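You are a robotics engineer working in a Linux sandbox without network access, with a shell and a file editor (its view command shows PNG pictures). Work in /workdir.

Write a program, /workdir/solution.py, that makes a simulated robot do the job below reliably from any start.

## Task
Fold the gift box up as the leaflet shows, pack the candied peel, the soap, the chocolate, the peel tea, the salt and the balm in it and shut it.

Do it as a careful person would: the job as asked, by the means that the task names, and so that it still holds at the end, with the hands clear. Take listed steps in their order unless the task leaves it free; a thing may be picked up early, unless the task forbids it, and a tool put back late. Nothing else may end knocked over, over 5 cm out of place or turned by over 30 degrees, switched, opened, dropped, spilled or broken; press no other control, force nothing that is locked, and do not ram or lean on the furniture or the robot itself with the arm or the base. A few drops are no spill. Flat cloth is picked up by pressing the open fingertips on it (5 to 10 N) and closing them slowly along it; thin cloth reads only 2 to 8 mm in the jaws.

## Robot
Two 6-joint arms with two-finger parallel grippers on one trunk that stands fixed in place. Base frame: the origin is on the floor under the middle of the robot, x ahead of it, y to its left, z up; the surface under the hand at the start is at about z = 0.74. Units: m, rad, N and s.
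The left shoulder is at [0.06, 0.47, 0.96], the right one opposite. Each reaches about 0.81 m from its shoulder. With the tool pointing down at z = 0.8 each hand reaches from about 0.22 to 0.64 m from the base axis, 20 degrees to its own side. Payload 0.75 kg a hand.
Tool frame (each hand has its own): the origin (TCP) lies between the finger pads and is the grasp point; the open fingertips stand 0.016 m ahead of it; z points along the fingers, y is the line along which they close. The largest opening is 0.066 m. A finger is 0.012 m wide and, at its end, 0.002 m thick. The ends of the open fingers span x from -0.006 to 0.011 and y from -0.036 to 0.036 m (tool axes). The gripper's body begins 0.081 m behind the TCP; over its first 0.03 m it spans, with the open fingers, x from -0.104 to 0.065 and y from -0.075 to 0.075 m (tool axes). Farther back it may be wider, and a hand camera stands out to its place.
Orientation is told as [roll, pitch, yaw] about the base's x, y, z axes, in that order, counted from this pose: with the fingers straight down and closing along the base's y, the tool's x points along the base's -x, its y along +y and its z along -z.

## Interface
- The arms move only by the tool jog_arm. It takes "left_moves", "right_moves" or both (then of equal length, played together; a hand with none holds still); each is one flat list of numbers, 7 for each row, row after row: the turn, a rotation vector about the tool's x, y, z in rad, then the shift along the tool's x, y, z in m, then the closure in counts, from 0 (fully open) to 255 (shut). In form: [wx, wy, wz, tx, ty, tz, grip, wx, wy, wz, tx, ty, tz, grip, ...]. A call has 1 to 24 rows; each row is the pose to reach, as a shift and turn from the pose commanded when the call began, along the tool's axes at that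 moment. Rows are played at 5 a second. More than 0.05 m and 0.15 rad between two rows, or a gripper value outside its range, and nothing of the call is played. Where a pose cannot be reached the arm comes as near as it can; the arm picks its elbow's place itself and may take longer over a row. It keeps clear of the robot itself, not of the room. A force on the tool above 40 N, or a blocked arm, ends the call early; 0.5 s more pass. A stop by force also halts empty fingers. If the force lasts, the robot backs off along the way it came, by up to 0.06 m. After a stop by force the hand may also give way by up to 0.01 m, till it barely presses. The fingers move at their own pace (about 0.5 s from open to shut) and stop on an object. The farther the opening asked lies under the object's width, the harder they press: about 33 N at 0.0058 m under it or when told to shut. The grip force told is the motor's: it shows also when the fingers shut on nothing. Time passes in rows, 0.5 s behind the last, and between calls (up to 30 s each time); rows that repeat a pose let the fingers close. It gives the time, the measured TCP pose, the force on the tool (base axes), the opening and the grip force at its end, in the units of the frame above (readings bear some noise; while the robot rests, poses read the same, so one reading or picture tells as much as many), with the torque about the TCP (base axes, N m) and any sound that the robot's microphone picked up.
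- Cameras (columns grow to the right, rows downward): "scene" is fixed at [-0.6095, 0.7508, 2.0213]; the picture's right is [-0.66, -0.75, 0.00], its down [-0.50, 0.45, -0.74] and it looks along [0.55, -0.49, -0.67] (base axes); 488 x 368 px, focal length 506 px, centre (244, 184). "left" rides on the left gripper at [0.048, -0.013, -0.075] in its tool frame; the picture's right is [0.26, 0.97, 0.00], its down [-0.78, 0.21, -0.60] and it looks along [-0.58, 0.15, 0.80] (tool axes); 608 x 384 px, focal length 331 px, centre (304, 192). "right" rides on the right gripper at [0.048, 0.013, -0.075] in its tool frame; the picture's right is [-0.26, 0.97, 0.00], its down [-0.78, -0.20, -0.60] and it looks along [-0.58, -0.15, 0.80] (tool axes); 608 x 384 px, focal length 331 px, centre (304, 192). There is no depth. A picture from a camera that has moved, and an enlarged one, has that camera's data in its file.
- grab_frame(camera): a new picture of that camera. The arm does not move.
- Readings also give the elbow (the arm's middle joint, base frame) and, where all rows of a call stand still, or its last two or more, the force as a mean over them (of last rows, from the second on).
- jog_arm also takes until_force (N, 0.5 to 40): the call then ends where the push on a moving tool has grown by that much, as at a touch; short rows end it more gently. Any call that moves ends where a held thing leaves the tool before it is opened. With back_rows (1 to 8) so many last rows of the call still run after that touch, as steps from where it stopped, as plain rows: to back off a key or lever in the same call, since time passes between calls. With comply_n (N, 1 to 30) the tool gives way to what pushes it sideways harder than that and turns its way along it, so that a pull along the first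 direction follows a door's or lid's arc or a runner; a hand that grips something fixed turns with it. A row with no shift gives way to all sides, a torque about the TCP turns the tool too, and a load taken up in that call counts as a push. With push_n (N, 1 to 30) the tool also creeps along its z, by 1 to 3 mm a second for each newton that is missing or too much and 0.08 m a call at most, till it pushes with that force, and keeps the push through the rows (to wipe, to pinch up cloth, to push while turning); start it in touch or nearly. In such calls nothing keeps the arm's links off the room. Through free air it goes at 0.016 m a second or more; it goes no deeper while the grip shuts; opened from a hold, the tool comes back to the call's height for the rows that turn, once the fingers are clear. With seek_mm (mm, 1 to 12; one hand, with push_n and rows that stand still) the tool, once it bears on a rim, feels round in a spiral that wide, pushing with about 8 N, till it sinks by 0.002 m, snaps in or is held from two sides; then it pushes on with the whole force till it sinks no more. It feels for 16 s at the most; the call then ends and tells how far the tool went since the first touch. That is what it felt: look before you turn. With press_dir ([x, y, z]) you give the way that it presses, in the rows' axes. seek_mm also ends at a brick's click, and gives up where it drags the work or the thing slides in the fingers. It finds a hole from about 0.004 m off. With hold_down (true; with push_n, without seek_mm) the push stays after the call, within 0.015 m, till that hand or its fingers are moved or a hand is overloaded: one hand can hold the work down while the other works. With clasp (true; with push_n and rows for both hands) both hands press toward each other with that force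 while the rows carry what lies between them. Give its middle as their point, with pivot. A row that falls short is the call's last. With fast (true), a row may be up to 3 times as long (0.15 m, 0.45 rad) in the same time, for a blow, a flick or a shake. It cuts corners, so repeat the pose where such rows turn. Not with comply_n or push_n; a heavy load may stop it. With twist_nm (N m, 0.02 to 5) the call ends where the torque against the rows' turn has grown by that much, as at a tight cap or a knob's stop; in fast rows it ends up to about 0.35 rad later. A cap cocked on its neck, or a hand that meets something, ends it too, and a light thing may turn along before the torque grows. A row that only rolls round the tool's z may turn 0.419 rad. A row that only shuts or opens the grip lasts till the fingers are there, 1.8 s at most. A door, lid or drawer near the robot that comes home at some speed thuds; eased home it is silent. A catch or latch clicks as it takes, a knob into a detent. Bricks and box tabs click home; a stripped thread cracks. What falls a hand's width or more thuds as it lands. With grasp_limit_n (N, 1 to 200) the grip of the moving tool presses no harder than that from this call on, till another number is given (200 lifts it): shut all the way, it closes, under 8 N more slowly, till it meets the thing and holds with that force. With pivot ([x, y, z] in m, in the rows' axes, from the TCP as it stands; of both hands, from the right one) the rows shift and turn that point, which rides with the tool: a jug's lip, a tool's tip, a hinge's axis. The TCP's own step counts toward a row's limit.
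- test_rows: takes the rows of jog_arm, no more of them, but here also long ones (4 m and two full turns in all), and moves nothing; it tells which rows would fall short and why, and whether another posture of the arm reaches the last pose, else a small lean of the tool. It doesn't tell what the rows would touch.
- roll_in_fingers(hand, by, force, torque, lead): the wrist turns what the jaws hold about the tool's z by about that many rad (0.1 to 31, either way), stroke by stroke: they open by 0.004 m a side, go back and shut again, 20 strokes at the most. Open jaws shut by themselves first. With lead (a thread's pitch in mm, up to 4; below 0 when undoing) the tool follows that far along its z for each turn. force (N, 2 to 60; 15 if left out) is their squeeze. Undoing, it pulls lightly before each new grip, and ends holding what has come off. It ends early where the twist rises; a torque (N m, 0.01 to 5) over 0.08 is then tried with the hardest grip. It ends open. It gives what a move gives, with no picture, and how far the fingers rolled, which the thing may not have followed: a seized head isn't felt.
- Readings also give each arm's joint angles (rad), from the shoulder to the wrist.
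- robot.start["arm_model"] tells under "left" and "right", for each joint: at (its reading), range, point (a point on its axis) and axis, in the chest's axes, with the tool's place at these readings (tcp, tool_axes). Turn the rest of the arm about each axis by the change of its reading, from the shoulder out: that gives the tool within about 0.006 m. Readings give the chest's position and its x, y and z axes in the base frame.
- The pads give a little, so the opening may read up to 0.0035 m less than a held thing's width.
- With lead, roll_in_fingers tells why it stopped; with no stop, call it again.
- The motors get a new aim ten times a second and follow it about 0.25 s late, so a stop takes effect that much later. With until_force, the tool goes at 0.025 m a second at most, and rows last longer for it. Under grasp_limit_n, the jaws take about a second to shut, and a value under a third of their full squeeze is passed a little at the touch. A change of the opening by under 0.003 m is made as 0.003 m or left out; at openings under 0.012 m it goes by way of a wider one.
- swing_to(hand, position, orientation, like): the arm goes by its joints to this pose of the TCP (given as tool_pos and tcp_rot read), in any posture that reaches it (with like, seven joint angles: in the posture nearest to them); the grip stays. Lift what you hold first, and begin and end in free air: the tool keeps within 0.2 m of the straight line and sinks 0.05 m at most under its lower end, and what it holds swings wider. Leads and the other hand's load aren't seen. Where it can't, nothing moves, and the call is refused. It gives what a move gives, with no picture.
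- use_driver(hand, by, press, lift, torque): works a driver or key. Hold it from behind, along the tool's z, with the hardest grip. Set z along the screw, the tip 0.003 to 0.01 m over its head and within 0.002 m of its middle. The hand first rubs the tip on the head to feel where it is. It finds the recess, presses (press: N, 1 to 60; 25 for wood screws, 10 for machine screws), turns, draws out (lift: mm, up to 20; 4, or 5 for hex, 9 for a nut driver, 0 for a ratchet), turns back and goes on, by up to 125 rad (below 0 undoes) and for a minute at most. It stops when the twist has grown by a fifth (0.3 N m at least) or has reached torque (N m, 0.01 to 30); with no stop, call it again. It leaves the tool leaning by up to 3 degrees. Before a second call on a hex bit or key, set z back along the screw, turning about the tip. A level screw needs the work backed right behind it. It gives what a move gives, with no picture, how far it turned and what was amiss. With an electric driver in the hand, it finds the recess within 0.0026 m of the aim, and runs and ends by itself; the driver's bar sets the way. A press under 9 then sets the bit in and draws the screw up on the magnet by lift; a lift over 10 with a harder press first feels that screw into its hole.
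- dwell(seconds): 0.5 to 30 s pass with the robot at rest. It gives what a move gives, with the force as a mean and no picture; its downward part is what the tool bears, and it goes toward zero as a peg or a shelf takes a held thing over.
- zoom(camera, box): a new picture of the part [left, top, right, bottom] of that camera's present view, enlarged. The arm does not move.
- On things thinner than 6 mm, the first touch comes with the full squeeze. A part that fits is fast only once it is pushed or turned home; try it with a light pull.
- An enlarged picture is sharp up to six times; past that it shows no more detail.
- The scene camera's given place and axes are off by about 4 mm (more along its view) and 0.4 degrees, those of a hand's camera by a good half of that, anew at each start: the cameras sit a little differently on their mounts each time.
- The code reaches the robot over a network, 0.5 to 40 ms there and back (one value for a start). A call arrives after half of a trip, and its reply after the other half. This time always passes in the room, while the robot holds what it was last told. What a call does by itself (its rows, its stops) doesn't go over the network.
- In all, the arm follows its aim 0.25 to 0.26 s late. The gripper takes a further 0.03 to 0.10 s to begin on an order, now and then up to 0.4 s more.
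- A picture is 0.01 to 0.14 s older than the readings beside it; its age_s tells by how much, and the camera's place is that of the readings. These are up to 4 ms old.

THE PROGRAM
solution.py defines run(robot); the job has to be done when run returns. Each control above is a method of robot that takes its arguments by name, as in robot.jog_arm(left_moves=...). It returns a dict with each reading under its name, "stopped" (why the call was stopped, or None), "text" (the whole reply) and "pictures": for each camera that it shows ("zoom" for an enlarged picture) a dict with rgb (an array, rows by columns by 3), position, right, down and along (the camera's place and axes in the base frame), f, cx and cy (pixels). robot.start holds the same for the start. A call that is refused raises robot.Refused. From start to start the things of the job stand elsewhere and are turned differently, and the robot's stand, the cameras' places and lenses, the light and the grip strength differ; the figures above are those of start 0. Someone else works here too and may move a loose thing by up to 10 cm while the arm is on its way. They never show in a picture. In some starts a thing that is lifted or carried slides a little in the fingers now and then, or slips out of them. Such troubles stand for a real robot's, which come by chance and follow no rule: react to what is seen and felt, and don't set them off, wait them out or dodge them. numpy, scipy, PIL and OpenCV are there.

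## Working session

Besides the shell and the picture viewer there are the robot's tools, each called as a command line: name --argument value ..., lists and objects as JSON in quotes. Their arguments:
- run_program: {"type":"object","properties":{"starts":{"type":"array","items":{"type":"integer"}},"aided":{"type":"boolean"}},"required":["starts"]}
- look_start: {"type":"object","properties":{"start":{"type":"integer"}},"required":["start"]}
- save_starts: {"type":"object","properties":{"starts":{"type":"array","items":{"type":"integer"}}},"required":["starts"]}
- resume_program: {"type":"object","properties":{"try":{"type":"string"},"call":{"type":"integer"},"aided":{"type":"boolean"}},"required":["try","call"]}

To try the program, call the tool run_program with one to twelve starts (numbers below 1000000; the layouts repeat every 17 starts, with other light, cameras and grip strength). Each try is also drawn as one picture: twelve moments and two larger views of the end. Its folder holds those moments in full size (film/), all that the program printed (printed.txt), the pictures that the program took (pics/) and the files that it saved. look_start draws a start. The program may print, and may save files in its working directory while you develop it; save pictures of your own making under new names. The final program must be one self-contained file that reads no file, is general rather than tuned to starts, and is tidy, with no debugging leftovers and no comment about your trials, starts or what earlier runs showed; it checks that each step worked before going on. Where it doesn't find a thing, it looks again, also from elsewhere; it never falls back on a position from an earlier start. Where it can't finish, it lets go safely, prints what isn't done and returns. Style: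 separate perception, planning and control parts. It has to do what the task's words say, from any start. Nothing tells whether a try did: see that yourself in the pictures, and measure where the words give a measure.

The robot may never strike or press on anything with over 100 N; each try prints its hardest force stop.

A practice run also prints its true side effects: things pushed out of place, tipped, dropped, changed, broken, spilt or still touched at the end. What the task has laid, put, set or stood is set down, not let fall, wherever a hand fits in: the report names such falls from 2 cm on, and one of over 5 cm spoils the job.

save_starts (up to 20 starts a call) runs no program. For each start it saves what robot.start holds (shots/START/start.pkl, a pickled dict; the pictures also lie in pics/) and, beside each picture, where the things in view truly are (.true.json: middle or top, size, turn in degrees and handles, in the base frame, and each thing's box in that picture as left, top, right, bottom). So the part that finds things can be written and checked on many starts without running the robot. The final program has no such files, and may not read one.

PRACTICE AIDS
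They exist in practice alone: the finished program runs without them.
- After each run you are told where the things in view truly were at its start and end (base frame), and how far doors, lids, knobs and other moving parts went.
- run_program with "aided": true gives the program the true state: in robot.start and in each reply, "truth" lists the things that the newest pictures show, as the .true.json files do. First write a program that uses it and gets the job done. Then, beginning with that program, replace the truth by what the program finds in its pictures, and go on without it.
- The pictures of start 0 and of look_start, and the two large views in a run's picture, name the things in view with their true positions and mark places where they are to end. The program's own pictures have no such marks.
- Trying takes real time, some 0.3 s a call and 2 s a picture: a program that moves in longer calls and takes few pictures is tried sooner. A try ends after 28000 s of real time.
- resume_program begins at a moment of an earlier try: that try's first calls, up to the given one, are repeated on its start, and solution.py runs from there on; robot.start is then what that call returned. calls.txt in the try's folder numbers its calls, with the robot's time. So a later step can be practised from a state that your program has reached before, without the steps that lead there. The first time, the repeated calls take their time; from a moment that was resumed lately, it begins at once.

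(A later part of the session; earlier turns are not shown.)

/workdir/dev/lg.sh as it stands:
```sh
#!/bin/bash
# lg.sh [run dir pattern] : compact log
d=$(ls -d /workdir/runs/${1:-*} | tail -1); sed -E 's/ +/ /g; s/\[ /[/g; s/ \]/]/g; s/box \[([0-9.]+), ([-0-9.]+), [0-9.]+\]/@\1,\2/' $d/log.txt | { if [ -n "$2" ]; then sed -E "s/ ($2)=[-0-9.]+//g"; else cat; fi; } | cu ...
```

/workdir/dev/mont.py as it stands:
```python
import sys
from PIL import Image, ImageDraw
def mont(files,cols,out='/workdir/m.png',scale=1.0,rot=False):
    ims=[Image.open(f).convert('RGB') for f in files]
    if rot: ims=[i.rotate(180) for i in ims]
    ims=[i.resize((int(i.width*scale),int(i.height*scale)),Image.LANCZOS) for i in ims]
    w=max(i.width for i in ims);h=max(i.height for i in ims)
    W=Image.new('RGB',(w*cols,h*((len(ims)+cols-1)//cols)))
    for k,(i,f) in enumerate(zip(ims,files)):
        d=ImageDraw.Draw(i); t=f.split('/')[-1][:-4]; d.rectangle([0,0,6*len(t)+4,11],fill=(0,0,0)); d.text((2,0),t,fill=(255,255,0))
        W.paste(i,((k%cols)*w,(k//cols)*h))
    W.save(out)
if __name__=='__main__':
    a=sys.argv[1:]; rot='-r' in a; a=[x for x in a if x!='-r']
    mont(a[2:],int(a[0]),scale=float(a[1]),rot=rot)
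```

View /workdir/m.png

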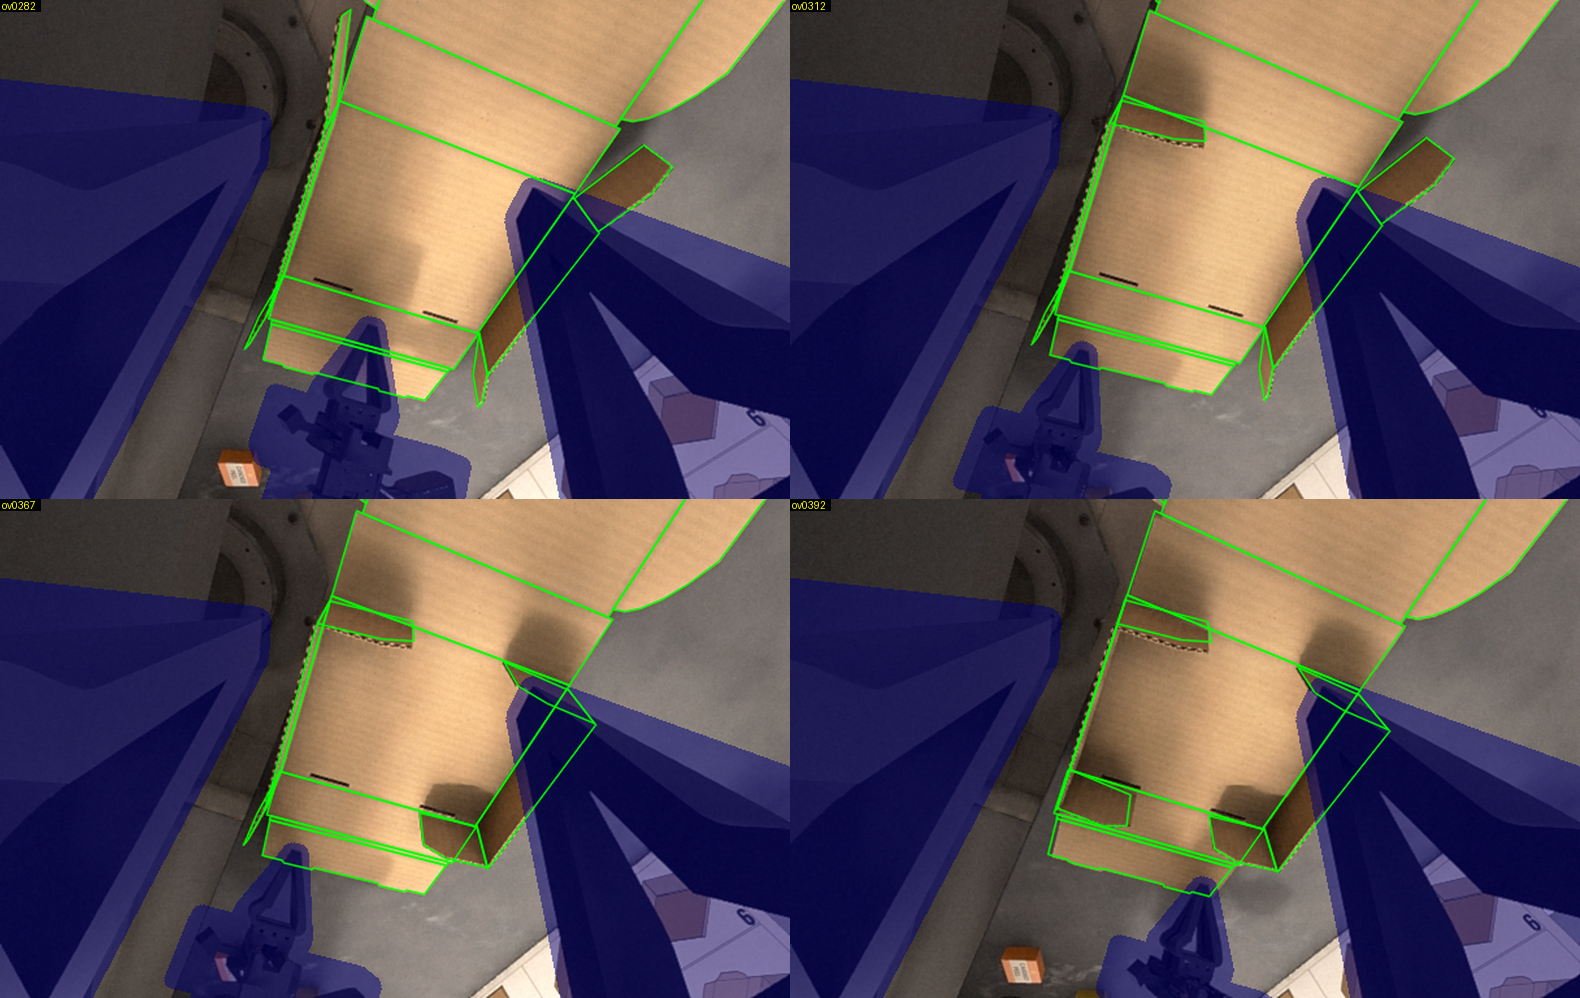

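```bash
cd /workdir && ls -d runs/10[4-8]* | head -40; for d in $(ls -d runs/104* runs/105* runs/106*| head -14); do echo == $d; dev/lg.sh $(basename $d) | grep -E "ear:" | sed -E 's/RS=[0-9.]+ //g; s/ t0//' | cut -c1-200; done
```

```text
runs/104_start214
runs/104_start215
runs/104_start216
runs/104_start217
runs/104_start218
runs/104_start219
runs/104_start220
runs/104_start221
runs/104_start222
runs/104_start223
runs/105_start214
runs/106_start214
runs/107_start214
runs/108_start222
== runs/104_start214
[340] left back ear: (366.7,212.6,0.1) LS=88 RBE=-19 LBE=87 RFE=-19 LFE=-12 sh=0.97 | @0.362,0.211 y0 LS=87.7 LBE=86.8 RFE=-18.8 LFE=-10.7
[363] right back ear: (366.4,213.0,0.2) LS=88 RBE=87 LBE=87 RFE=-19 LFE=-12 sh=0.97 | @0.362,0.211 y0 LS=87.7 RBE=86.6 LBE=86.8 RFE=-18.8 LFE=-10.7
[386] right front ear: (361.7,215.0,1.4) LS=88 RBE=87 LBE=87 RFE=89 LFE=-12 sh=0.95 | @0.357,0.213 y1 LS=87.7 RBE=86.6 LBE=86.8 RFE=86.8 LFE=-10.7 FW=-0.9
[410] left front ear: (358.8,214.3,2.6) LS=88 RBE=87 LBE=87 RFE=89 LFE=87 sh=0.94 | @0.354,0.213 y3 LS=88 LBE=86.8 RFE=86.8 LFE=86.1 FW=-1.4
== runs/104_start215
[342] left back ear: (368.4,211.8,0.3) LS=89 RBE=-20 LBE=87 RFE=-19 LFE=-12 sh=0.95 | @0.368,0.213 y0 LS=88.3 LBE=86.3 RFE=-18.9 LFE=-12.7
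[366] right back ear: (368.2,212.0,0.2) LS=89 RBE=87 LBE=87 RFE=-19 LFE=-12 sh=0.95 | @0.368,0.214 y0 LS=88.3 RBE=87.7 LBE=86.3 RFE=-18.9 LFE=-12.6
[383] right front ear: (368.5,212.3,0.2) LS=88 RBE=87 LBE=87 RFE=88 LFE=-12 sh=0.94 | @0.368,0.214 y0 LS=88.3 RBE=87.7 LBE=86.3 RFE=86.6 LFE=-12.6
[403] left front ear: (369.0,212.6,0.1) LS=89 RBE=87 LBE=87 RFE=89 LFE=87 sh=0.92 | @0.369,0.214 y0 LS=88.7 LBE=86.3 RFE=86.5 LFE=86.9 FW=-1.4
== runs/104_start216
[349] left back ear: (364.2,209.3,3.2) LS=89 RBE=-18 LBE=87 RFE=-18 LFE=-12 sh=0.95 | @0.37,0.209 y3 LS=88.8 LBE=87.6 RFE=-17.2 LFE=-12.9
[366] right back ear: (363.6,209.4,3.4) LS=89 RBE=87 LBE=87 RFE=-18 LFE=-12 sh=0.96 | @0.369,0.209 y3 LS=88.8 RBE=86.8 LBE=87.6 RFE=-17.2 LFE=-12.9
[383] right front ear: (364.4,209.5,3.2) LS=89 RBE=87 LBE=87 RFE=90 LFE=-12 sh=0.94 | @0.37,0.209 y3 LS=88.8 RBE=86.8 LBE=87.6 RFE=86.8 LFE=-12.9
[404] left front ear: (364.5,209.7,3.1) LS=90 RBE=87 LBE=87 RFE=90 LFE=87 sh=0.92 | @0.37,0.209 y3 LS=89.2 LBE=87.6 RFE=86.8 LFE=86.7
== runs/104_start217
[329] left back ear: (353.9,209.8,4.2) LS=89 RBE=-20 LBE=87 RFE=-20 LFE=-12 sh=0.96 | @0.354,0.211 y4 LS=88.3 LBE=86.8 RFE=-19.2 LFE=-12.7
[353] right back ear: (352.5,210.7,4.6) LS=89 RBE=87 LBE=87 RFE=-20 LFE=-12 sh=0.94 | @0.353,0.211 y5 LS=88.2 RBE=86.9 LBE=86.8 RFE=-19.2 LFE=-12.6
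[379] right front ear: (348.1,212.8,6.0) LS=89 RBE=88 LBE=87 RFE=89 LFE=-12 sh=0.90 | @0.348,0.213 y6 LS=88.2 RBE=86.9 LBE=86.8 RFE=86.8 LFE=-12.6
[400] left front ear: (349.9,213.7,5.5) LS=89 RBE=88 LBE=87 RFE=89 LFE=87 sh=0.90 | @0.35,0.214 y6 LS=88.6 LBE=86.8 RFE=86.8 LFE=86.9
== runs/104_start218
[307] left back ear: (361.4,205.9,3.2) LS=89 RBE=-21 LBE=87 RFE=-21 LFE=-12 sh=0.94 | @0.357,0.207 y4 LS=89 LBE=87 RFE=-20.6 LFE=-14.6 FW=-1.1
[330] right back ear: (361.7,206.2,3.2) LS=90 RBE=87 LBE=87 RFE=-21 LFE=-12 sh=0.93 | @0.357,0.207 y4 LS=89 RBE=86.9 LBE=87 RFE=-20.6 LFE=-14.6
[355] right front ear: (362.0,206.2,3.1) LS=89 RBE=88 LBE=87 RFE=89 LFE=-12 sh=0.92 | @0.357,0.207 y4 LS=89 RBE=86.9 LBE=87 RFE=86.6 LFE=-14.6
[383] left front ear: (362.2,205.9,3.0) LS=90 RBE=88 LBE=87 RFE=89 LFE=87 sh=0.92 | @0.357,0.207 y4 LS=89.5 LBE=87 RFE=86.6 LFE=86.6
== runs/104_start219
[375] left back ear: (362.8,210.8,0.6) LS=88 RBE=-21 LBE=87 RFE=-21 LFE=-12 sh=0.96 | @0.362,0.209 y0 LS=87.2 LBE=87.9 RFE=-20.3 LFE=-9.1
[398] right back ear: (362.8,211.2,0.7) LS=88 RBE=87 LBE=87 RFE=-21 LFE=-12 sh=0.97 | @0.362,0.209 y0 LS=87.2 RBE=86.8 LBE=87.9 RFE=-20.3 LFE=-9.1
[417] right front ear: (358.6,213.9,2.0) LS=88 RBE=87 LBE=87 RFE=90 LFE=-12 sh=0.96 | @0.358,0.212 y2 LS=87.1 RBE=86.8 LBE=87.9 RFE=87.2 LFE=-9.1 FW=-1.2
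[444] left front ear: (357.3,213.1,2.3) LS=88 RBE=87 LBE=87 RFE=90 LFE=87 sh=0.94 | @0.356,0.211 y2 LS=87.5 LBE=87.9 RFE=87.2 LFE=86.6
== runs/104_start220
[325] left back ear: (366.2,210.0,0.4) LS=87 RBE=-19 LBE=87 RFE=-19 LFE=-12 sh=0.95 | @0.364,0.21 y1 LS=87 LBE=86.9 RFE=-18.1 LFE=-8.6
[342] right back ear: (365.1,210.5,0.8) LS=87 RBE=87 LBE=87 RFE=-19 LFE=-12 sh=0.96 | @0.363,0.211 y1 LS=87 RBE=87 LBE=86.9 RFE=-18.1 LFE=-8.6
[364] right front ear: (363.5,211.3,1.3) LS=87 RBE=87 LBE=87 RFE=89 LFE=-12 sh=0.98 | @0.361,0.211 y2 LS=87 RBE=87 LBE=86.9 RFE=86.3 LFE=-8.6
[386] left front ear: (363.2,211.1,1.3) LS=88 RBE=87 LBE=87 RFE=90 LFE=87 sh=0.95 | @0.361,0.211 y2 LS=87.3 LBE=86.9 RFE=86.3 LFE=87
== runs/104_start221
[329] left back ear: (359.5,208.6,2.3) LS=89 RBE=-18 LBE=87 RFE=-18 LFE=-12 sh=0.95 | @0.363,0.213 y3 LS=88.4 LBE=87.6 RFE=-17.5 LFE=-12.6
[345] right back ear: (359.4,209.4,2.3) LS=89 RBE=87 LBE=87 RFE=-18 LFE=-12 sh=0.96 | @0.363,0.213 y3 LS=88.4 RBE=86.7 LBE=87.6 RFE=-17.5 LFE=-12.6
[361] right front ear: (357.4,210.5,3.0) LS=89 RBE=87 LBE=87 RFE=88 LFE=-12 sh=0.94 | @0.361,0.214 y3 LS=88.3 RBE=86.7 LBE=87.6 RFE=86.7 LFE=-12.6
[384] left front ear: (357.3,210.7,3.2) LS=89 RBE=87 LBE=87 RFE=89 LFE=87 sh=0.93 | @0.361,0.215 y4 LS=88.7 RBE=86.7 LBE=87.6 RFE=86.7 LFE=86.2
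== runs/104_start222
[305] left back ear: (362.7,208.5,2.7) LS=88 RBE=-21 LBE=87 RFE=-21 LFE=-12 sh=0.97 | @0.365,0.204 y2 LS=88.4 LBE=87 RFE=-20.5 LFE=-12.5
[325] right back ear: (362.4,209.0,2.7) LS=89 RBE=87 LBE=87 RFE=-21 LFE=-12 sh=0.95 | @0.365,0.205 y2 LS=88.4 RBE=87 LBE=87 RFE=-20.4 LFE=-12.5
[340] right front ear: (362.2,209.1,2.7) LS=89 RBE=87 LBE=87 RFE=90 LFE=-12 sh=0.94 | @0.365,0.205 y2 LS=88.4 RBE=87 LBE=87 RFE=86.7 LFE=-12.5 FW=-0.7
[365] left front ear: (358.7,207.4,4.0) LS=89 RBE=87 LBE=87 RFE=90 LFE=87 sh=0.95 | @0.361,0.203 y3 LS=88.8 LBE=87 RFE=86.7 LFE=85.9
== runs/104_start223
[257] left back ear: (367.9,205.2,3.1) LS=88 RBE=-18 LBE=87 RFE=-18 LFE=-12 sh=0.98 | @0.37,0.207 y3 LS=87.9 RBE=-17.4 LBE=87.1 RFE=-17.2 LFE=-11.3
[280] right back ear: (367.9,205.6,3.0) LS=89 RBE=87 LBE=87 RFE=-18 LFE=-12 sh=0.93 | @0.37,0.207 y3 LS=87.9 RBE=87.5 LBE=87.1 RFE=-17.2 LFE=-11.3
[297] right front ear: (365.2,206.7,3.8) LS=88 RBE=87 LBE=87 RFE=90 LFE=-12 sh=0.94 | @0.367,0.208 y4 LS=87.9 RBE=87.4 LBE=87.1 RFE=86.9 LFE=-11.3
[318] left front ear: (365.4,206.7,3.8) LS=89 RBE=87 LBE=87 RFE=90 LFE=87 sh=0.91 | @0.367,0.208 y4 LS=88.2 RBE=87.4 LBE=87.1 RFE=86.9 LFE=87.1 FW=-1
== runs/105_start214
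== runs/106_start214
```

```bash
cd /workdir && cat runs/10[0-9]*/log.txt runs/113*/log.txt runs/09*/log.txt 2>/dev/null | grep "  turned" | sed -E 's/.*L w=([0-9.]+).*/\1/' | sort -n | uniq -c; diff src_v6/e_job.py src/e_job.py; diff src_v6/d_planning.py src/d_planning.py; diff src_v6/b_perception.py src/b_perception.py; for s in 404 406 407; do echo == $s; dev/lg.sh 113_start$s | grep -E "STOP|MISS|POOR|packed|glance" | cut -c1-200; done
```

```text
     15 1.9
     38 2.0
     35 2.1
     34 2.2
     15 2.3
      5 2.4
      5 2.5
      1 2.7
      1 2.8
      5 2.9
      1 3.0
      1 3.4
      2 3.5
      2 3.6
      1 3.7
      1 3.8
      1 4.0
76a77,80
>     def check_sides(self, *names):
>         """Looks at those creases from where both sides and all four ears are in sight."""
>         self.survey("left", -0.04, 0.045, names, 0.33, way=self.box.way(0.4, -1))
> 
87c91
<                 self.survey("left", 0, 0, [name, *ears])
---
>                 self.check_sides(name, *ears)
125c129
<                 self.survey("left", 0, 0, [name])
---
>                 self.check_sides(name)
56c56
<     @property
---
>     @cached_property
148a149,153
> def cover(view, box, camera=None):
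>     """How many pixels of card the box covers, less those of other things."""
>     return (box_mask(view, box, camera) * view.evidence).sum()
> 
> 
257,259c262,264
<     """The box with that crease at the one of these angles that covers the card seen best."""
<     evidence = view.evidence
<     return max((box.folded({name: rad(a)}) for a in degrees), key=lambda box: (box_mask(view, box) * evidence).sum())
---
>     """The box with that crease at one of these angles, if it then covers the card seen clearly better."""
>     best = max((box.folded({name: rad(a)}) for a in degrees), key=lambda guess: cover(view, guess))
>     return best if cover(view, best) > cover(view, box) + 50 else box
285,287c290
<     evidence = view.evidence
<     return max((follow_box(view, guess, names, firm) for guess in guesses),
<                key=lambda fit: (box_mask(view, fit[0]) * evidence).sum())
---
>     return max((follow_box(view, guess, names, firm) for guess in guesses), key=lambda fit: cover(view, fit[0]))
411,412c414
<     evidence, spread = view.evidence, ArmErrors.SPREAD
<     draws = errors.values + spread * np.random.default_rng(0).normal(size=(120, len(spread)))
---
>     draws = errors.values + ArmErrors.SPREAD * np.random.default_rng(0).normal(size=(120, len(errors.values)))
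414c416
<     return sorted(cameras, key=lambda camera: -(box_mask(view, box, camera) * evidence).sum())[:count]
---
>     return sorted(cameras, key=lambda camera: -cover(view, box, camera))[:count]
== 404
 STOP 185 stopped in row 6 (left hand): the held thing left the tool; the commanded pose is now the 
[432] POOR FIT 0.75 (360.1,214.8,1.0) RS=84 LS=91 RBE=87 LBE=84 RFE=92 LFE=82
 STOP 554 stopped in row 8 (right hand): the held thing left the tool; the commanded pose is now the
 STOP 557 stopped in row 1 (right hand): the held thing left the tool; the commanded pose is now the
[844] POOR FIT 0.66 (360.7,-20.8,1.0) RS=89 LS=89 RBE=90 LBE=82 RFE=90 LFE=90 FW=90 WT=85 IW=95 BW=40 LID=16 RW=91 LW=93 FLAP=55
[851] packed []: (360.5,-20.1,1.0) RS=89 LS=89 RBE=91 LBE=82 RFE=90 LFE=90 FW=90 WT=85 IW=95 BW=44 LID=12 RW=94 LW=93 FLAP=54 sh=0.97 | @0.361,-0.019 y1 t0 LS=88.8 LBE=90 RFE=89.6 LFE=89.6 FW=89.6 WT=
[864] glance candied peel far=[307. -191.7] near=[307. -192.3] true=[0.309, -0.191, 0.749]
[886] packed []: (360.2,-23.0,0.9) RS=89 LS=89 RBE=92 LBE=82 RFE=90 LFE=90 FW=90 WT=85 IW=95 BW=44 LID=11 RW=94 LW=93 FLAP=54 sh=0.96 | @0.361,-0.022 y1 t0 LS=88.8 LBE=90 RFE=89.6 LFE=89.6 FW=89.6 WT=
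 STOP 953 stopped in row 6 (right hand): the force on the tool passed its limit at 50 N (the reading
[1056] glance soap far=[435.1 -239.] near=[434.4 -241.5] true=[0.437, -0.241, 0.749]
[1078] glance soap far=[370. -240.] near=[372.2 -241.] true=[0.373, -0.239, 0.749]
[1097] packed [('soap', [-56.0, -24.0]), ('cand', [55.0, -22.0])]: (359.9,-24.0,1.3) RS=89 LS=89 RBE=93 LBE=82 RFE=90 LFE=90 FW=90 WT=85 IW=95 BW=44 LID=11 RW=93 LW=93 FLAP=54 sh=0.95 | @0.36,-0.023 y
[1101] glance chocolate far=[507.3 -239.3] near=[508.3 -240.8] true=[0.509, -0.238, 0.748]
[1123] packed [('soap', [-56.0, -24.0]), ('cand', [55.0, -22.0]), ('choc', [1.0, 32.0])]: (360.5,-23.4,1.3) RS=89 LS=89 RBE=94 LBE=82 RFE=90 LFE=90 FW=90 WT=85 IW=95 BW=43 LID=11 RW=93 LW=93 FLAP=54 s
[1127] glance peel tea far=[381.7 -361.3] near=[381.3 -360.5] true=[0.384, -0.36, 0.749]
[1139] MISSED the peel tea is not in the fingers: (360.5,-23.4,1.3) RS=89 LS=89 RBE=94 LBE=82 RFE=90 LFE=90 FW=90 WT=85 IW=95 BW=43 LID=11 RW=93 LW=93 FLAP=54 sh=0.96 | @0.361,-0.022 y1 t0 RFE=89.6 LF
[1145] packed [('soap', [-56.0, -24.0]), ('cand', [55.0, -22.0]), ('choc', [0.0, 33.0])]: (360.6,-23.2,1.2) RS=89 LS=89 RBE=94 LBE=82 RFE=90 LFE=90 FW=90 WT=85 IW=95 BW=43 LID=11 RW=93 LW=93 FLAP=54 s
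[1155] glance peel tea far=[458.1 -335.7] near=[457.3 -335.4] true=[0.46, -0.335, 0.749]
[1182] packed [('peel', [53.0, 30.0]), ('soap', [-56.0, -24.0]), ('cand', [54.0, -22.0]), ('choc', [0.0, 32.0])]: (360.5,-23.3,1.2) RS=89 LS=89 RBE=94 LBE=82 RFE=90 LFE=90 FW=90 WT=85 IW=95 BW=43 LID=
[1186] glance salt far=[469.7 -402.8] near=[470.2 -398.5] true=[0.473, -0.399, 0.749]
[1210] packed [('salt', [-53.0, 29.0]), ('peel', [53.0, 30.0]), ('cand', [56.0, -23.0]), ('soap', [-55.0, -26.0]), ('choc', [1.0, 32.0])]: (358.0,-20.2,-0.3) RS=89 LS=89 RBE=94 LBE=82 RFE=90 LFE=90 FW
[1214] glance balm far=[540.1 -327.9] near=[540. -327.1] true=[0.543, -0.327, 0.748]
[1239] packed [('salt', [-54.0, 28.0]), ('peel', [53.0, 30.0]), ('balm', [-2.0, -21.0]), ('cand', [55.0, -23.0]), ('soap', [-56.0, -27.0]), ('choc', [-0.0, 32.0])]: (358.4,-19.5,-0.7) RS=89 LS=89 RBE=
== 406
[445] POOR FIT 0.72 (358.8,215.6,1.2) RS=86 LS=90 RBE=87 LBE=84 RFE=90 LFE=82
 STOP 569 stopped in row 8 (right hand): the held thing left the tool; the commanded pose is now the
 STOP 615 stopped in row 2 (left hand): the force on the tool passed its limit at 42 N (the readings
[616] MISSED the left hand met something: (364.5,29.8,1.7) RS=89 LS=89 RBE=89 LBE=83 RFE=90 LFE=90 FW=93 WT=40 IW=128 sh=0.98 | @0.361,0.028 y1 t1 RS=88.9 LS=88.7 RBE=85.8 RFE=90 LFE=90 FW=90.4 WT=61.
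[628] POOR FIT 0.72 (381.0,-19.1,-0.2) RS=87 LS=90 RBE=89 LBE=83 RFE=90 LFE=90 FW=54 WT=33 IW=72
 STOP 664 stopped in row 8 (right hand): the held thing left the tool; the commanded pose is now the
[953] POOR FIT 0.69 (359.2,-19.5,1.3) RS=89 LS=89 RBE=91 LBE=82 RFE=90 LFE=90 FW=90 WT=85 IW=95 BW=42 LID=11 RW=91 LW=94 FLAP=62
[960] packed []: (358.9,-18.3,1.0) RS=89 LS=89 RBE=91 LBE=82 RFE=90 LFE=90 FW=90 WT=85 IW=95 BW=43 LID=10 RW=92 LW=94 FLAP=59 sh=0.96 | @0.355,-0.02 y0 t0 LS=88.8 LBE=90.1 RFE=89.6 LFE=89.6 FW=89.6 WT
[973] glance candied peel far=[329.6 -239.8] near=[330.8 -240.2] true=[0.326, -0.24, 0.749]
[992] packed [('cand', [55.0, -23.0])]: (358.9,-19.6,0.9) RS=89 LS=89 RBE=92 LBE=82 RFE=90 LFE=90 FW=90 WT=85 IW=95 BW=43 LID=10 RW=92 LW=94 FLAP=59 sh=0.96 | @0.355,-0.021 y0 t0 LS=88.8 LBE=90.1 RFE=
[996] glance soap far=[413.6 -223.1] near=[414.8 -223.3] true=[0.411, -0.225, 0.749]
[1023] packed [('cand', [56.0, -23.0]), ('soap', [-53.0, -23.0])]: (358.9,-19.5,1.0) RS=89 LS=89 RBE=93 LBE=82 RFE=90 LFE=90 FW=90 WT=85 IW=95 BW=44 LID=9 RW=92 LW=94 FLAP=59 sh=0.98 | @0.355,-0.021 y
[1027] glance chocolate far=[554.2 -188.9] near=[554.2 -187.2] true=[0.552, -0.191, 0.748]
[1055] glance chocolate far=[520. -240.] near=[524.7 -240.6] true=[0.521, -0.242, 0.748]
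[1076] packed [('cand', [55.0, -23.0]), ('soap', [-53.0, -23.0]), ('choc', [3.0, 35.0])]: (359.2,-18.7,1.0) RS=89 LS=89 RBE=93 LBE=82 RFE=90 LFE=90 FW=90 WT=85 IW=95 BW=44 LID=9 RW=92 LW=94 FLAP=59 sh
[1080] glance peel tea far=[388.3 -329.2] near=[387.8 -329.2] true=[0.384, -0.332, 0.749]
[1098] packed [('peel', [56.0, 30.0]), ('soap', [-53.0, -23.0]), ('cand', [55.0, -24.0]), ('choc', [2.0, 35.0])]: (359.2,-18.9,1.0) RS=89 LS=89 RBE=93 LBE=82 RFE=90 LFE=90 FW=90 WT=85 IW=95 BW=44 LID=
[1102] glance salt far=[460.8 -358.8] near=[460.6 -358.4] true=[0.457, -0.362, 0.749]
[1126] packed [('cand', [54.0, -24.0]), ('peel', [56.0, 30.0]), ('soap', [-52.0, -26.0]), ('salt', [-54.0, 29.0]), ('choc', [3.0, 35.0])]: (357.5,-16.2,-0.2) RS=89 LS=89 RBE=93 LBE=82 RFE=90 LFE=90 FW
[1130] glance balm far=[541.6 -347.3] near=[542.2 -346.8] true=[0.539, -0.351, 0.748]
[1151] packed [('cand', [55.0, -24.0]), ('peel', [56.0, 30.0]), ('soap', [-52.0, -26.0]), ('choc', [3.0, 35.0]), ('balm', [0.0, -24.0]), ('salt', [-54.0, 29.0])]: (357.2,-17.5,-0.2) RS=89 LS=89 RBE=93
== 407
 STOP 88 stopped in row 17 (left hand): the held thing left the tool; the commanded pose is now the
[415] POOR FIT 0.73 (358.6,217.8,0.5) RS=87 LS=89 RBE=87 LBE=83 RFE=90 LFE=83
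 STOP 569 stopped in row 8 (right hand): the held thing left the tool; the commanded pose is now the
 STOP 742 stopped in row 17 (left hand): the held thing left the tool; the commanded pose is now the
 STOP 758 stopped in row 22 (left hand): the held thing left the tool; the commanded pose is now the
[925] POOR FIT 0.68 (359.8,-19.5,0.8) RS=89 LS=89 RBE=90 LBE=81 RFE=90 LFE=90 FW=90 WT=85 IW=95 BW=46 LID=4 RW=89 LW=90 FLAP=63
[932] packed []: (359.7,-18.9,0.6) RS=89 LS=89 RBE=90 LBE=81 RFE=90 LFE=90 FW=90 WT=85 IW=95 BW=45 LID=9 RW=91 LW=90 FLAP=60 sh=0.94 | @0.359,-0.018 y1 t0 LS=88.9 LBE=90 RFE=89.6 LFE=89.6 FW=89.6 WT=7
[945] glance candied peel far=[368.4 -278.2] near=[368.3 -278.5] true=[0.372, -0.277, 0.749]
[965] packed [('cand', [57.0, -23.0])]: (359.4,-21.9,0.2) RS=89 LS=89 RBE=90 LBE=81 RFE=90 LFE=90 FW=90 WT=85 IW=95 BW=44 LID=9 RW=91 LW=90 FLAP=60 sh=0.93 | @0.359,-0.021 y1 t0 LS=88.9 LBE=90 RFE=89.
[969] glance soap far=[458.6 -286.9] near=[459.3 -287.7] true=[0.462, -0.286, 0.749]
[996] packed [('cand', [57.0, -23.0]), ('soap', [-56.0, -22.0])]: (359.6,-21.8,0.2) RS=89 LS=89 RBE=90 LBE=81 RFE=90 LFE=90 FW=90 WT=85 IW=95 BW=44 LID=9 RW=92 LW=90 FLAP=60 sh=0.96 | @0.359,-0.021 y1
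[1000] glance chocolate far=[540.9 -206.9] near=[542.6 -207.5] true=[0.545, -0.204, 0.748]
[1026] packed [('cand', [57.0, -23.0]), ('choc', [-0.0, 34.0]), ('soap', [-54.0, -20.0])]: (359.5,-21.9,0.2) RS=89 LS=89 RBE=90 LBE=81 RFE=90 LFE=90 FW=90 WT=85 IW=95 BW=44 LID=9 RW=91 LW=90 FLAP=60 s
[1030] glance peel tea far=[294.1 -326.7] near=[294. -326.6] true=[0.298, -0.327, 0.749]
[1056] packed [('cand', [57.0, -24.0]), ('choc', [-0.0, 34.0]), ('soap', [-53.0, -20.0]), ('peel', [58.0, 32.0])]: (359.6,-21.9,0.2) RS=89 LS=89 RBE=90 LBE=81 RFE=90 LFE=90 FW=90 WT=85 IW=95 BW=44 LID
[1060] glance salt far=[437.2 -394.8] near=[437.3 -394.8] true=[0.442, -0.394, 0.749]
[1088] packed [('choc', [-0.0, 34.0]), ('cand', [57.0, -24.0]), ('salt', [-53.0, 28.0]), ('peel', [58.0, 32.0]), ('soap', [-56.0, -27.0])]: (358.0,-19.3,-1.0) RS=89 LS=89 RBE=90 LBE=81 RFE=90 LFE=90 F
[1092] glance balm far=[612. -296.7] near=[613. -297.2] true=[0.617, -0.294, 0.748]
[1118] packed [('cand', [57.0, -24.0]), ('choc', [0.0, 35.0]), ('balm', [4.0, -24.0]), ('salt', [-52.0, 29.0]), ('peel', [58.0, 32.0]), ('soap', [-56.0, -27.0])]: (357.1,-23.1,0.1) RS=89 LS=89 RBE=89 
```

```bash
cd /workdir && grep -E "^(94[6-9]|95[0-8]) " runs/113_start404/track.txt | cut -c1-220; sed -n 948,958p runs/113_start404/calls.txt | cut -c1-250; cat runs/113_start404/printed.txt; ls runs/113_start404 | grep -E "view(08[5-9]|09|10)"; python3 dev/mont.py 2 1.3 runs/113_start404/ov0886.png runs/113_start404/ov1097.png
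```

```text
947 r q=[0.08, 0.59, 1.11, 0.02, 1.48, -0.23] d=[1, -1, 7, -1, -4, -4] e=[-0.6, 0.3, -1.0] F=[-11, -1, -2] push=[0, 0, 0] w=66.0 | 
950 r q=[-0.31, -0.23, 2.23, 0.02, 1.43, -0.23] d=[-4, 4, -10, -1, -1, -6] e=[2.9, -2.0, 1.4] F=[6, -1, 0] push=[0, 0, 0] w=66.0 | 
954 r q=[-0.23, 0.08, 1.85, 0.02, 1.42, -0.18] d=[0, -1, 2, 0, -2, 0] e=[0.1, -0.4, -0.4] F=[0, 2, 4] push=[0, 0, 0] w=65.3 | 
955 r q=[-0.23, 0.04, 1.76, 0.02, 1.55, -0.18] d=[-4, -4, 4, 0, -12, -10] e=[1.1, -1.3, -0.3] F=[1, 0, -4] push=[0, 0, 0] w=66.0 | 
957 r q=[-0.14, 0.32, 1.55, 0.02, 1.31, -0.23] d=[1, -5, 0, 2, 7, 0] e=[-0.6, 0.9, 2.3] F=[-7, 1, -1] push=[0, 0, 0] w=66.0 | 
948 1499.6 s dwell
949 1499.6 s grab_frame
950 1502.0 s jog_arm
951 1503.0 s dwell
952 1503.0 s grab_frame
953 1504.6 s jog_arm
954 1505.3 s jog_arm
955 1506.3 s jog_arm
956 1507.0 s swing_to
957 1508.3 s jog_arm
958 1509.3 s dwell
The candied peel is no longer on the table, but its label was not seen in the box.
view0851.pkl
view0854.pkl
view0857.pkl
view0860.pkl
view0864.pkl
view0886.pkl
view0889.pkl
view0892.pkl
view0895.pkl
view0898.pkl
view0901.pkl
view0904.pkl
view0907.pkl
view0910.pkl
view0913.pkl
view0916.pkl
view0919.pkl
view0922.pkl
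view0925.pkl
view0928.pkl
view0931.pkl
view0934.pkl
view0937.pkl
view0940.pkl
view0943.pkl
view0946.pkl
view0949.pkl
view0952.pkl
view0959.pkl
view0962.pkl
view0965.pkl
view0968.pkl
view0971.pkl
view0974.pkl
view0977.pkl
view0980.pkl
view0983.pkl
view0986.pkl
view0989.pkl
view0992.pkl
view0995.pkl
view0998.pkl
view1001.pkl
view1004.pkl
view1007.pkl
view1010.pkl
view1013.pkl
view1016.pkl
view1019.pkl
view1022.pkl
view1025.pkl
view1028.pkl
view1031.pkl
view1034.pkl
view1037.pkl
view1040.pkl
view1043.pkl
view1046.pkl
view1049.pkl
view1052.pkl
view1056.pkl
view1078.pkl
view1097.pkl
```

View /workdir/m.png

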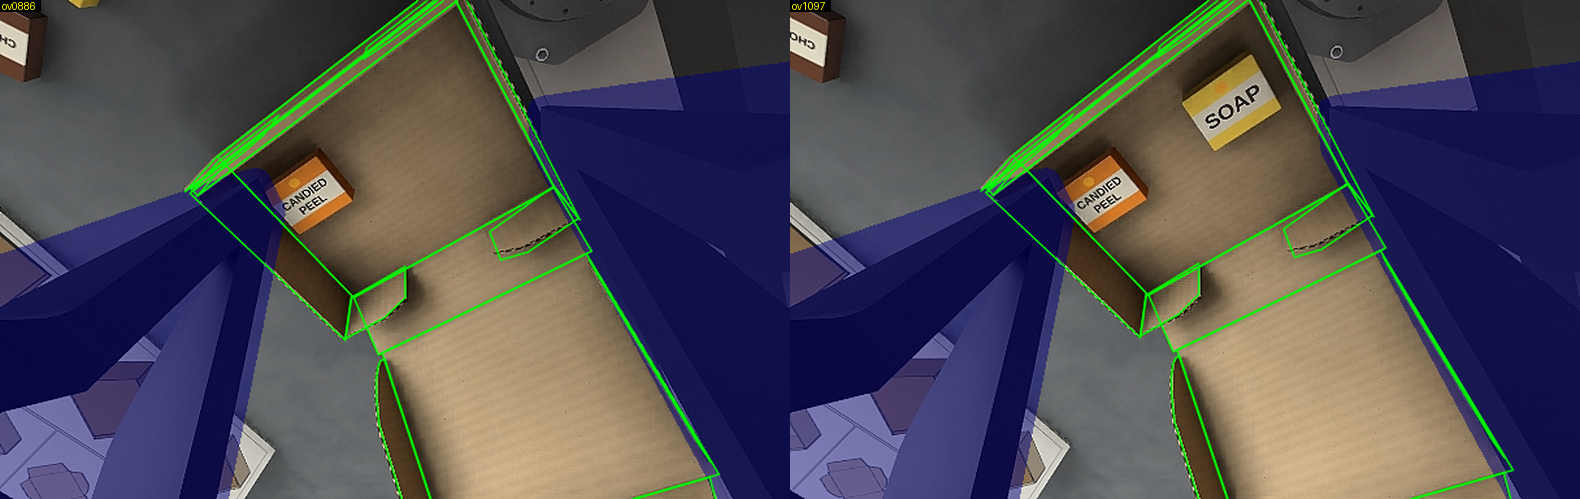

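```bash
cd /workdir && cat src/c_control.py
```

```text
# ======================================================================
# Control
# ======================================================================

ROW_SHIFT, ROW_TURN, ROW_SPIN, ROWS_A_CALL = 0.045, 0.14, 0.2, 24
SAG_RATE = vec(0, 0.0223, 0.028, 0.11, 0.085, 0)
DRAG = vec(0.0038, 0.0133, 0.009, 0.0028, 0.0026, 0.006)
REVERSAL = 0.003
Q_EASY_LOW = vec(-2.5, -1.5, 0.7, -2.4, 0.3, -2.9)
Q_EASY_HIGH = vec(2.5, 1.12, 2.9, 2.4, 2.05, 2.9)
STIFFNESS = vec(85, 240, 215, 52, 80, 10)


def read_pose(reply, hand):
    R = Rotation.from_euler("xyz", reply[hand + "_tcp_rot"]).as_matrix() @ DOWN_POSE
    return pose(R, reply[hand + "_tool_pos"])


def counts(width):
    return float(np.clip(255 * (1 - width / OPEN), 0, 255))


def sag(hand, q):
    """How far the joints give under the arm's weight."""
    elbow, wrist, tool = chain(hand, q)
    load = joint_loads(hand, q, apply(tool, [0, 0, -0.11]), -UP)
    load[:3] += joint_loads(hand, q, (elbow + wrist) / 2, -0.9 * UP)[:3]
    load[:2] += joint_loads(hand, q, (elbow + SHOULDER[hand]) / 2, -0.8 * UP)[:2]
    return SAG_RATE * load


def rows_between(hand, A, B):
    """How many rows the way between two poses takes; near its dead centre the wrist turns fast and needs more."""
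    step, trail = twist_of(inverse(A) @ B), [joints_for(hand, blend(A, B, t)) for t in np.linspace(0, 1, 5)]
    spin = 4 * abs(wrap(np.diff([q[3] for q in trail if q is not None]))).max(initial=0)
    return int(max(np.linalg.norm(step[:3]) / ROW_TURN, np.linalg.norm(step[3:]) / ROW_SHIFT, spin / ROW_SPIN)) + 1


class Step:
    """A tool pose with an opening and a force to exert; what is left out stays as it was."""

    def __init__(self, tool=None, width=None, push=None):
        self.tool, self.width = tool, width
        self.push = None if push is None else np.zeros(3) + push

    def then(self, step):
        step = step if isinstance(step, Step) else Step(step)
        return Step(*(old if new is None else new for old, new in
                      zip((self.tool, self.width, self.push), (step.tool, step.width, step.push))))

    def toward(self, step, t):
        return Step(blend(self.tool, step.tool, t), (1 - t) * self.width + t * step.width,
                    (1 - t) * self.push + t * step.push)


class Arm:
    """One arm: its readings, its errors and what it was last told."""

    def __init__(self, hand, reply):
        self.hand = hand
        self.errors = ArmErrors(hand)
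        self.lift = self.cast = 0.0
        self.take(reply)
        self.told_mount = inverse(self.read) @ camera_pose(reply["pictures"][hand])
        self.grip = OPEN
        self.halted()
        self.give_up()

    def take(self, reply):
        self.read = read_pose(reply, self.hand)
        self.q = np.delete(reply[self.hand + "_joint angles"], 2)
        self.width = reply[self.hand + "_grip_width"]

    def halted(self):
        """At the start and after a stop the robot just holds the arm where it is."""
        self.ordered = forward(self.hand, self.q - sag(self.hand, self.q))
        self.adrift = True

    def give_up(self):
        """Drops what the arm was last meant to do."""
        self.wanted, self.aim = self.ordered, self.q.copy()
        self.heading, self.push = np.zeros(6), np.zeros(3)

    @property
    def tool(self):
        """Where the tool truly is."""
        return shifted(self.errors.tool(self.q, self.read), self.lift * UP)

    @property
    def goal(self):
        """Where the tool was last meant to be."""
        return shifted(self.errors.tool(self.aim, forward(self.hand, self.aim)), self.lift * UP)

    def lowest(self, side=0):
        """The height of the lowest point of one finger (side +1 or -1) or of both."""
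        return finger_points(self.tool, self.width, side)[:, 2].min()

    def hulls(self):
        """Convex parts that cover the hand and the forearm, in the room."""
        elbow, wrist, _ = chain(self.hand, self.q)
        joint = block([-0.035] * 3, [0.035] * 3)
        return [apply(self.tool, hull) for hull in hand_hulls(self.width)] + [np.vstack([elbow + joint, wrist + joint])]

    def reaches(self, T, spare=0.015):
        q = self.errors.joints(shifted(T, -self.lift * UP))
        return q is not None and np.all(q > Q_LOW + spare) and np.all(q < Q_HIGH - spare)

    def joints(self, T):
        if not self.reaches(T):
            raise Failed(f"the {self.hand} hand cannot reach {np.round(T[:3, 3], 3)}")
        return self.errors.joints(shifted(T, -self.lift * UP))

    def at_ease(self, T):
        """Whether the arm takes that pose with room to spare."""
        q = self.errors.joints(T)
        return q is not None and np.all(q > Q_EASY_LOW) and np.all(q < Q_EASY_HIGH)

    def easiest(self, poses):
        """The first of the poses that the arm takes with room to spare."""
        for T in poses:
            if self.at_ease(T):
                return T
        raise Failed(f"the {self.hand} hand cannot reach its work")

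    def order_for(self, q, push):
        """The pose to order so that, in spite of sag and friction, the joints come to q and exert that push."""
        self.heading = np.clip(self.heading + (q - self.aim) / REVERSAL, -1, 1)
        self.aim, self.push = q, push
        give = joint_loads(self.hand, q, apply(forward(self.hand, q), TIP), push) / STIFFNESS
        self.wanted = forward(self.hand, q - sag(self.hand, q) + DRAG * self.heading + give)
        return self.wanted


class Body:
    """Moves the two arms along true poses."""

    def __init__(self, robot):
        self.robot = robot
        self.arms = {hand: Arm(hand, robot.start) for hand in HANDS}
        self.reply = robot.start
        self.clicks = 0

    def take(self, reply):
        self.reply = reply
        self.clicks += str(reply.get("heard")).count("click")
        for arm in self.arms.values():
            arm.take(reply)

    def swing(self, hand, q):
        """Orders a posture outright, after which it is known exactly what the robot holds."""
        arm = self.arms[hand]
        arm.heading[:] = 0
        order = arm.order_for(q, np.zeros(3))
        angles = Rotation.from_matrix(order[:3, :3] @ DOWN_POSE).as_euler("xyz")
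        with suppress(self.robot.Refused):
            self.take(self.robot.swing_to(hand=hand, position=order[:3, 3].tolist(), orientation=angles.tolist(),
                                          like=np.insert(q, 2, 0).tolist()))
            arm.ordered, arm.adrift = order, False

    def travel(self, hand, end, width):
        """Takes a hand through free air, by a straight way of its joints."""
        arm = self.arms[hand]
        start = arm.aim
        width = arm.grip if width is None else width
        trail = [forward(hand, start + t * (end - start)) for t in np.linspace(0, 1, 9)]
        gaps = np.array([twist_of(inverse(A) @ B) for A, B in zip(trail, trail[1:])])
        n = int(8 * max(np.linalg.norm(gaps[:, :3], axis=1).max() / 0.13,
                        np.linalg.norm(gaps[:, 3:], axis=1).max() / 0.04)) + 1
        step = Step(None, width, 0)
        return self.play({hand: [(start + (k + 1) / n * (end - start), step) for k in range(n)]})

    def relax(self, hand, width):
        """Ends any push and sets the opening, with the arm about where it is but off the ends of its joints."""
        q = np.clip(self.arms[hand].q, Q_LOW + 0.03, Q_HIGH - 0.03)
        self.play({hand: [(q, Step(None, width, 0))] * 4})

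    def limit_grip(self, hand, force):
        arm = self.arms[hand]
        self.take(self.robot.jog_arm(**{hand + "_moves": [0.0] * 6 + [counts(arm.grip)]}, grasp_limit_n=force))

    def wait(self, seconds):
        self.take(self.robot.dwell(seconds=seconds))

    def move(self, speed=0.15, **paths):
        """Takes each hand through its list of steps; two lists are played together."""
        tracks = {}
        for hand, path in paths.items():
            arm = self.arms[hand]
            tracks[hand] = [Step(arm.goal, arm.grip, arm.push)]
            for step in path:
                tracks[hand].append(tracks[hand][-1].then(step))
        legs = max(map(len, tracks.values()))
        for track in tracks.values():
            track += [track[-1]] * (legs - len(track))
        shift = min(speed / 5, 0.03)
        plan = {hand: [] for hand in tracks}
        for k in range(1, legs):
            gaps = [twist_of(inverse(track[k - 1].tool) @ track[k].tool) for track in tracks.values()]
            n = int(max(max(np.linalg.norm(gap[3:]) / shift, np.linalg.norm(gap[:3]) / min(0.11, shift * 12))
                        for gap in gaps)) + 1
            for hand, track in tracks.items():
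                steps = [track[k - 1].toward(track[k], (i + 1) / n) for i in range(n)]
                plan[hand] += [(self.arms[hand].joints(step.tool), step) for step in steps]
        return self.play(plan)

    def play(self, plan):
        """Plays the rows, and goes on where a held thing only left the fingers; tells whether all were played."""
        orders = {hand: [(self.arms[hand].order_for(q, step.push), step.width) for q, step in rows]
                  for hand, rows in plan.items()}
        played = True
        while any(orders.values()):
            orders, call = self._within_limits(orders), {}
            for hand, rows in orders.items():
                arm, rows = self.arms[hand], rows[:ROWS_A_CALL]
                back = inverse(arm.ordered)
                call[hand + "_moves"] = [float(v) for T, width in rows for v in (*twist_of(back @ T), counts(width))]
                arm.ordered, arm.grip = rows[-1]
            self.take(self.robot.jog_arm(**call))
            if not self.reply["stopped"]:
                if any("out of reach" in key for key in self.reply):
                    for hand in orders:
                        self.arms[hand].halted()
                        self.arms[hand].give_up()
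                    return False
                orders = {hand: rows[ROWS_A_CALL:] for hand, rows in orders.items()}
                continue
            for arm in self.arms.values():
                arm.halted()
            slip = re.search(r"row (\d+).*left the tool", self.reply["stopped"])
            if slip:
                orders = {hand: rows[max(int(slip[1]) - 1, 1):] or rows[-1:] for hand, rows in orders.items()}
            else:
                for hand in orders:
                    self.arms[hand].give_up()
                orders, played = {}, False
            count = max([1, *map(len, orders.values())])
            orders = {hand: orders.get(hand, [(arm.wanted, arm.grip)] * count) for hand, arm in self.arms.items()}
        return played

    def _within_limits(self, orders):
        """Adds rows where the step between two is longer than the robot takes."""
        last = {hand: self.arms[hand].ordered for hand in orders}
        out = {hand: [] for hand in orders}
        for row in zip(*orders.values()):
            n = max(rows_between(hand, last[hand], T) for hand, (T, _) in zip(orders, row))
            for hand, (T, width) in zip(orders, row):
                out[hand] += [(blend(last[hand], T, (k + 1) / n), width) for k in range(n)]
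                last[hand] = T
        return out

    def look(self, hand):
        """A picture from that hand's camera, once the arm has come to rest."""
        arm = self.arms[hand]
        self.take(self.robot.dwell(seconds=0.5))
        picture = self.robot.grab_frame(camera=hand)["pictures"][hand]
        view = View(picture, hand, arm.told_mount, arm.width, arm.errors, arm.cast)
        for hull in self.arms[OTHER[hand]].hulls():
            view.hide(apply(inverse(view.camera), hull), 6)
        return view
```

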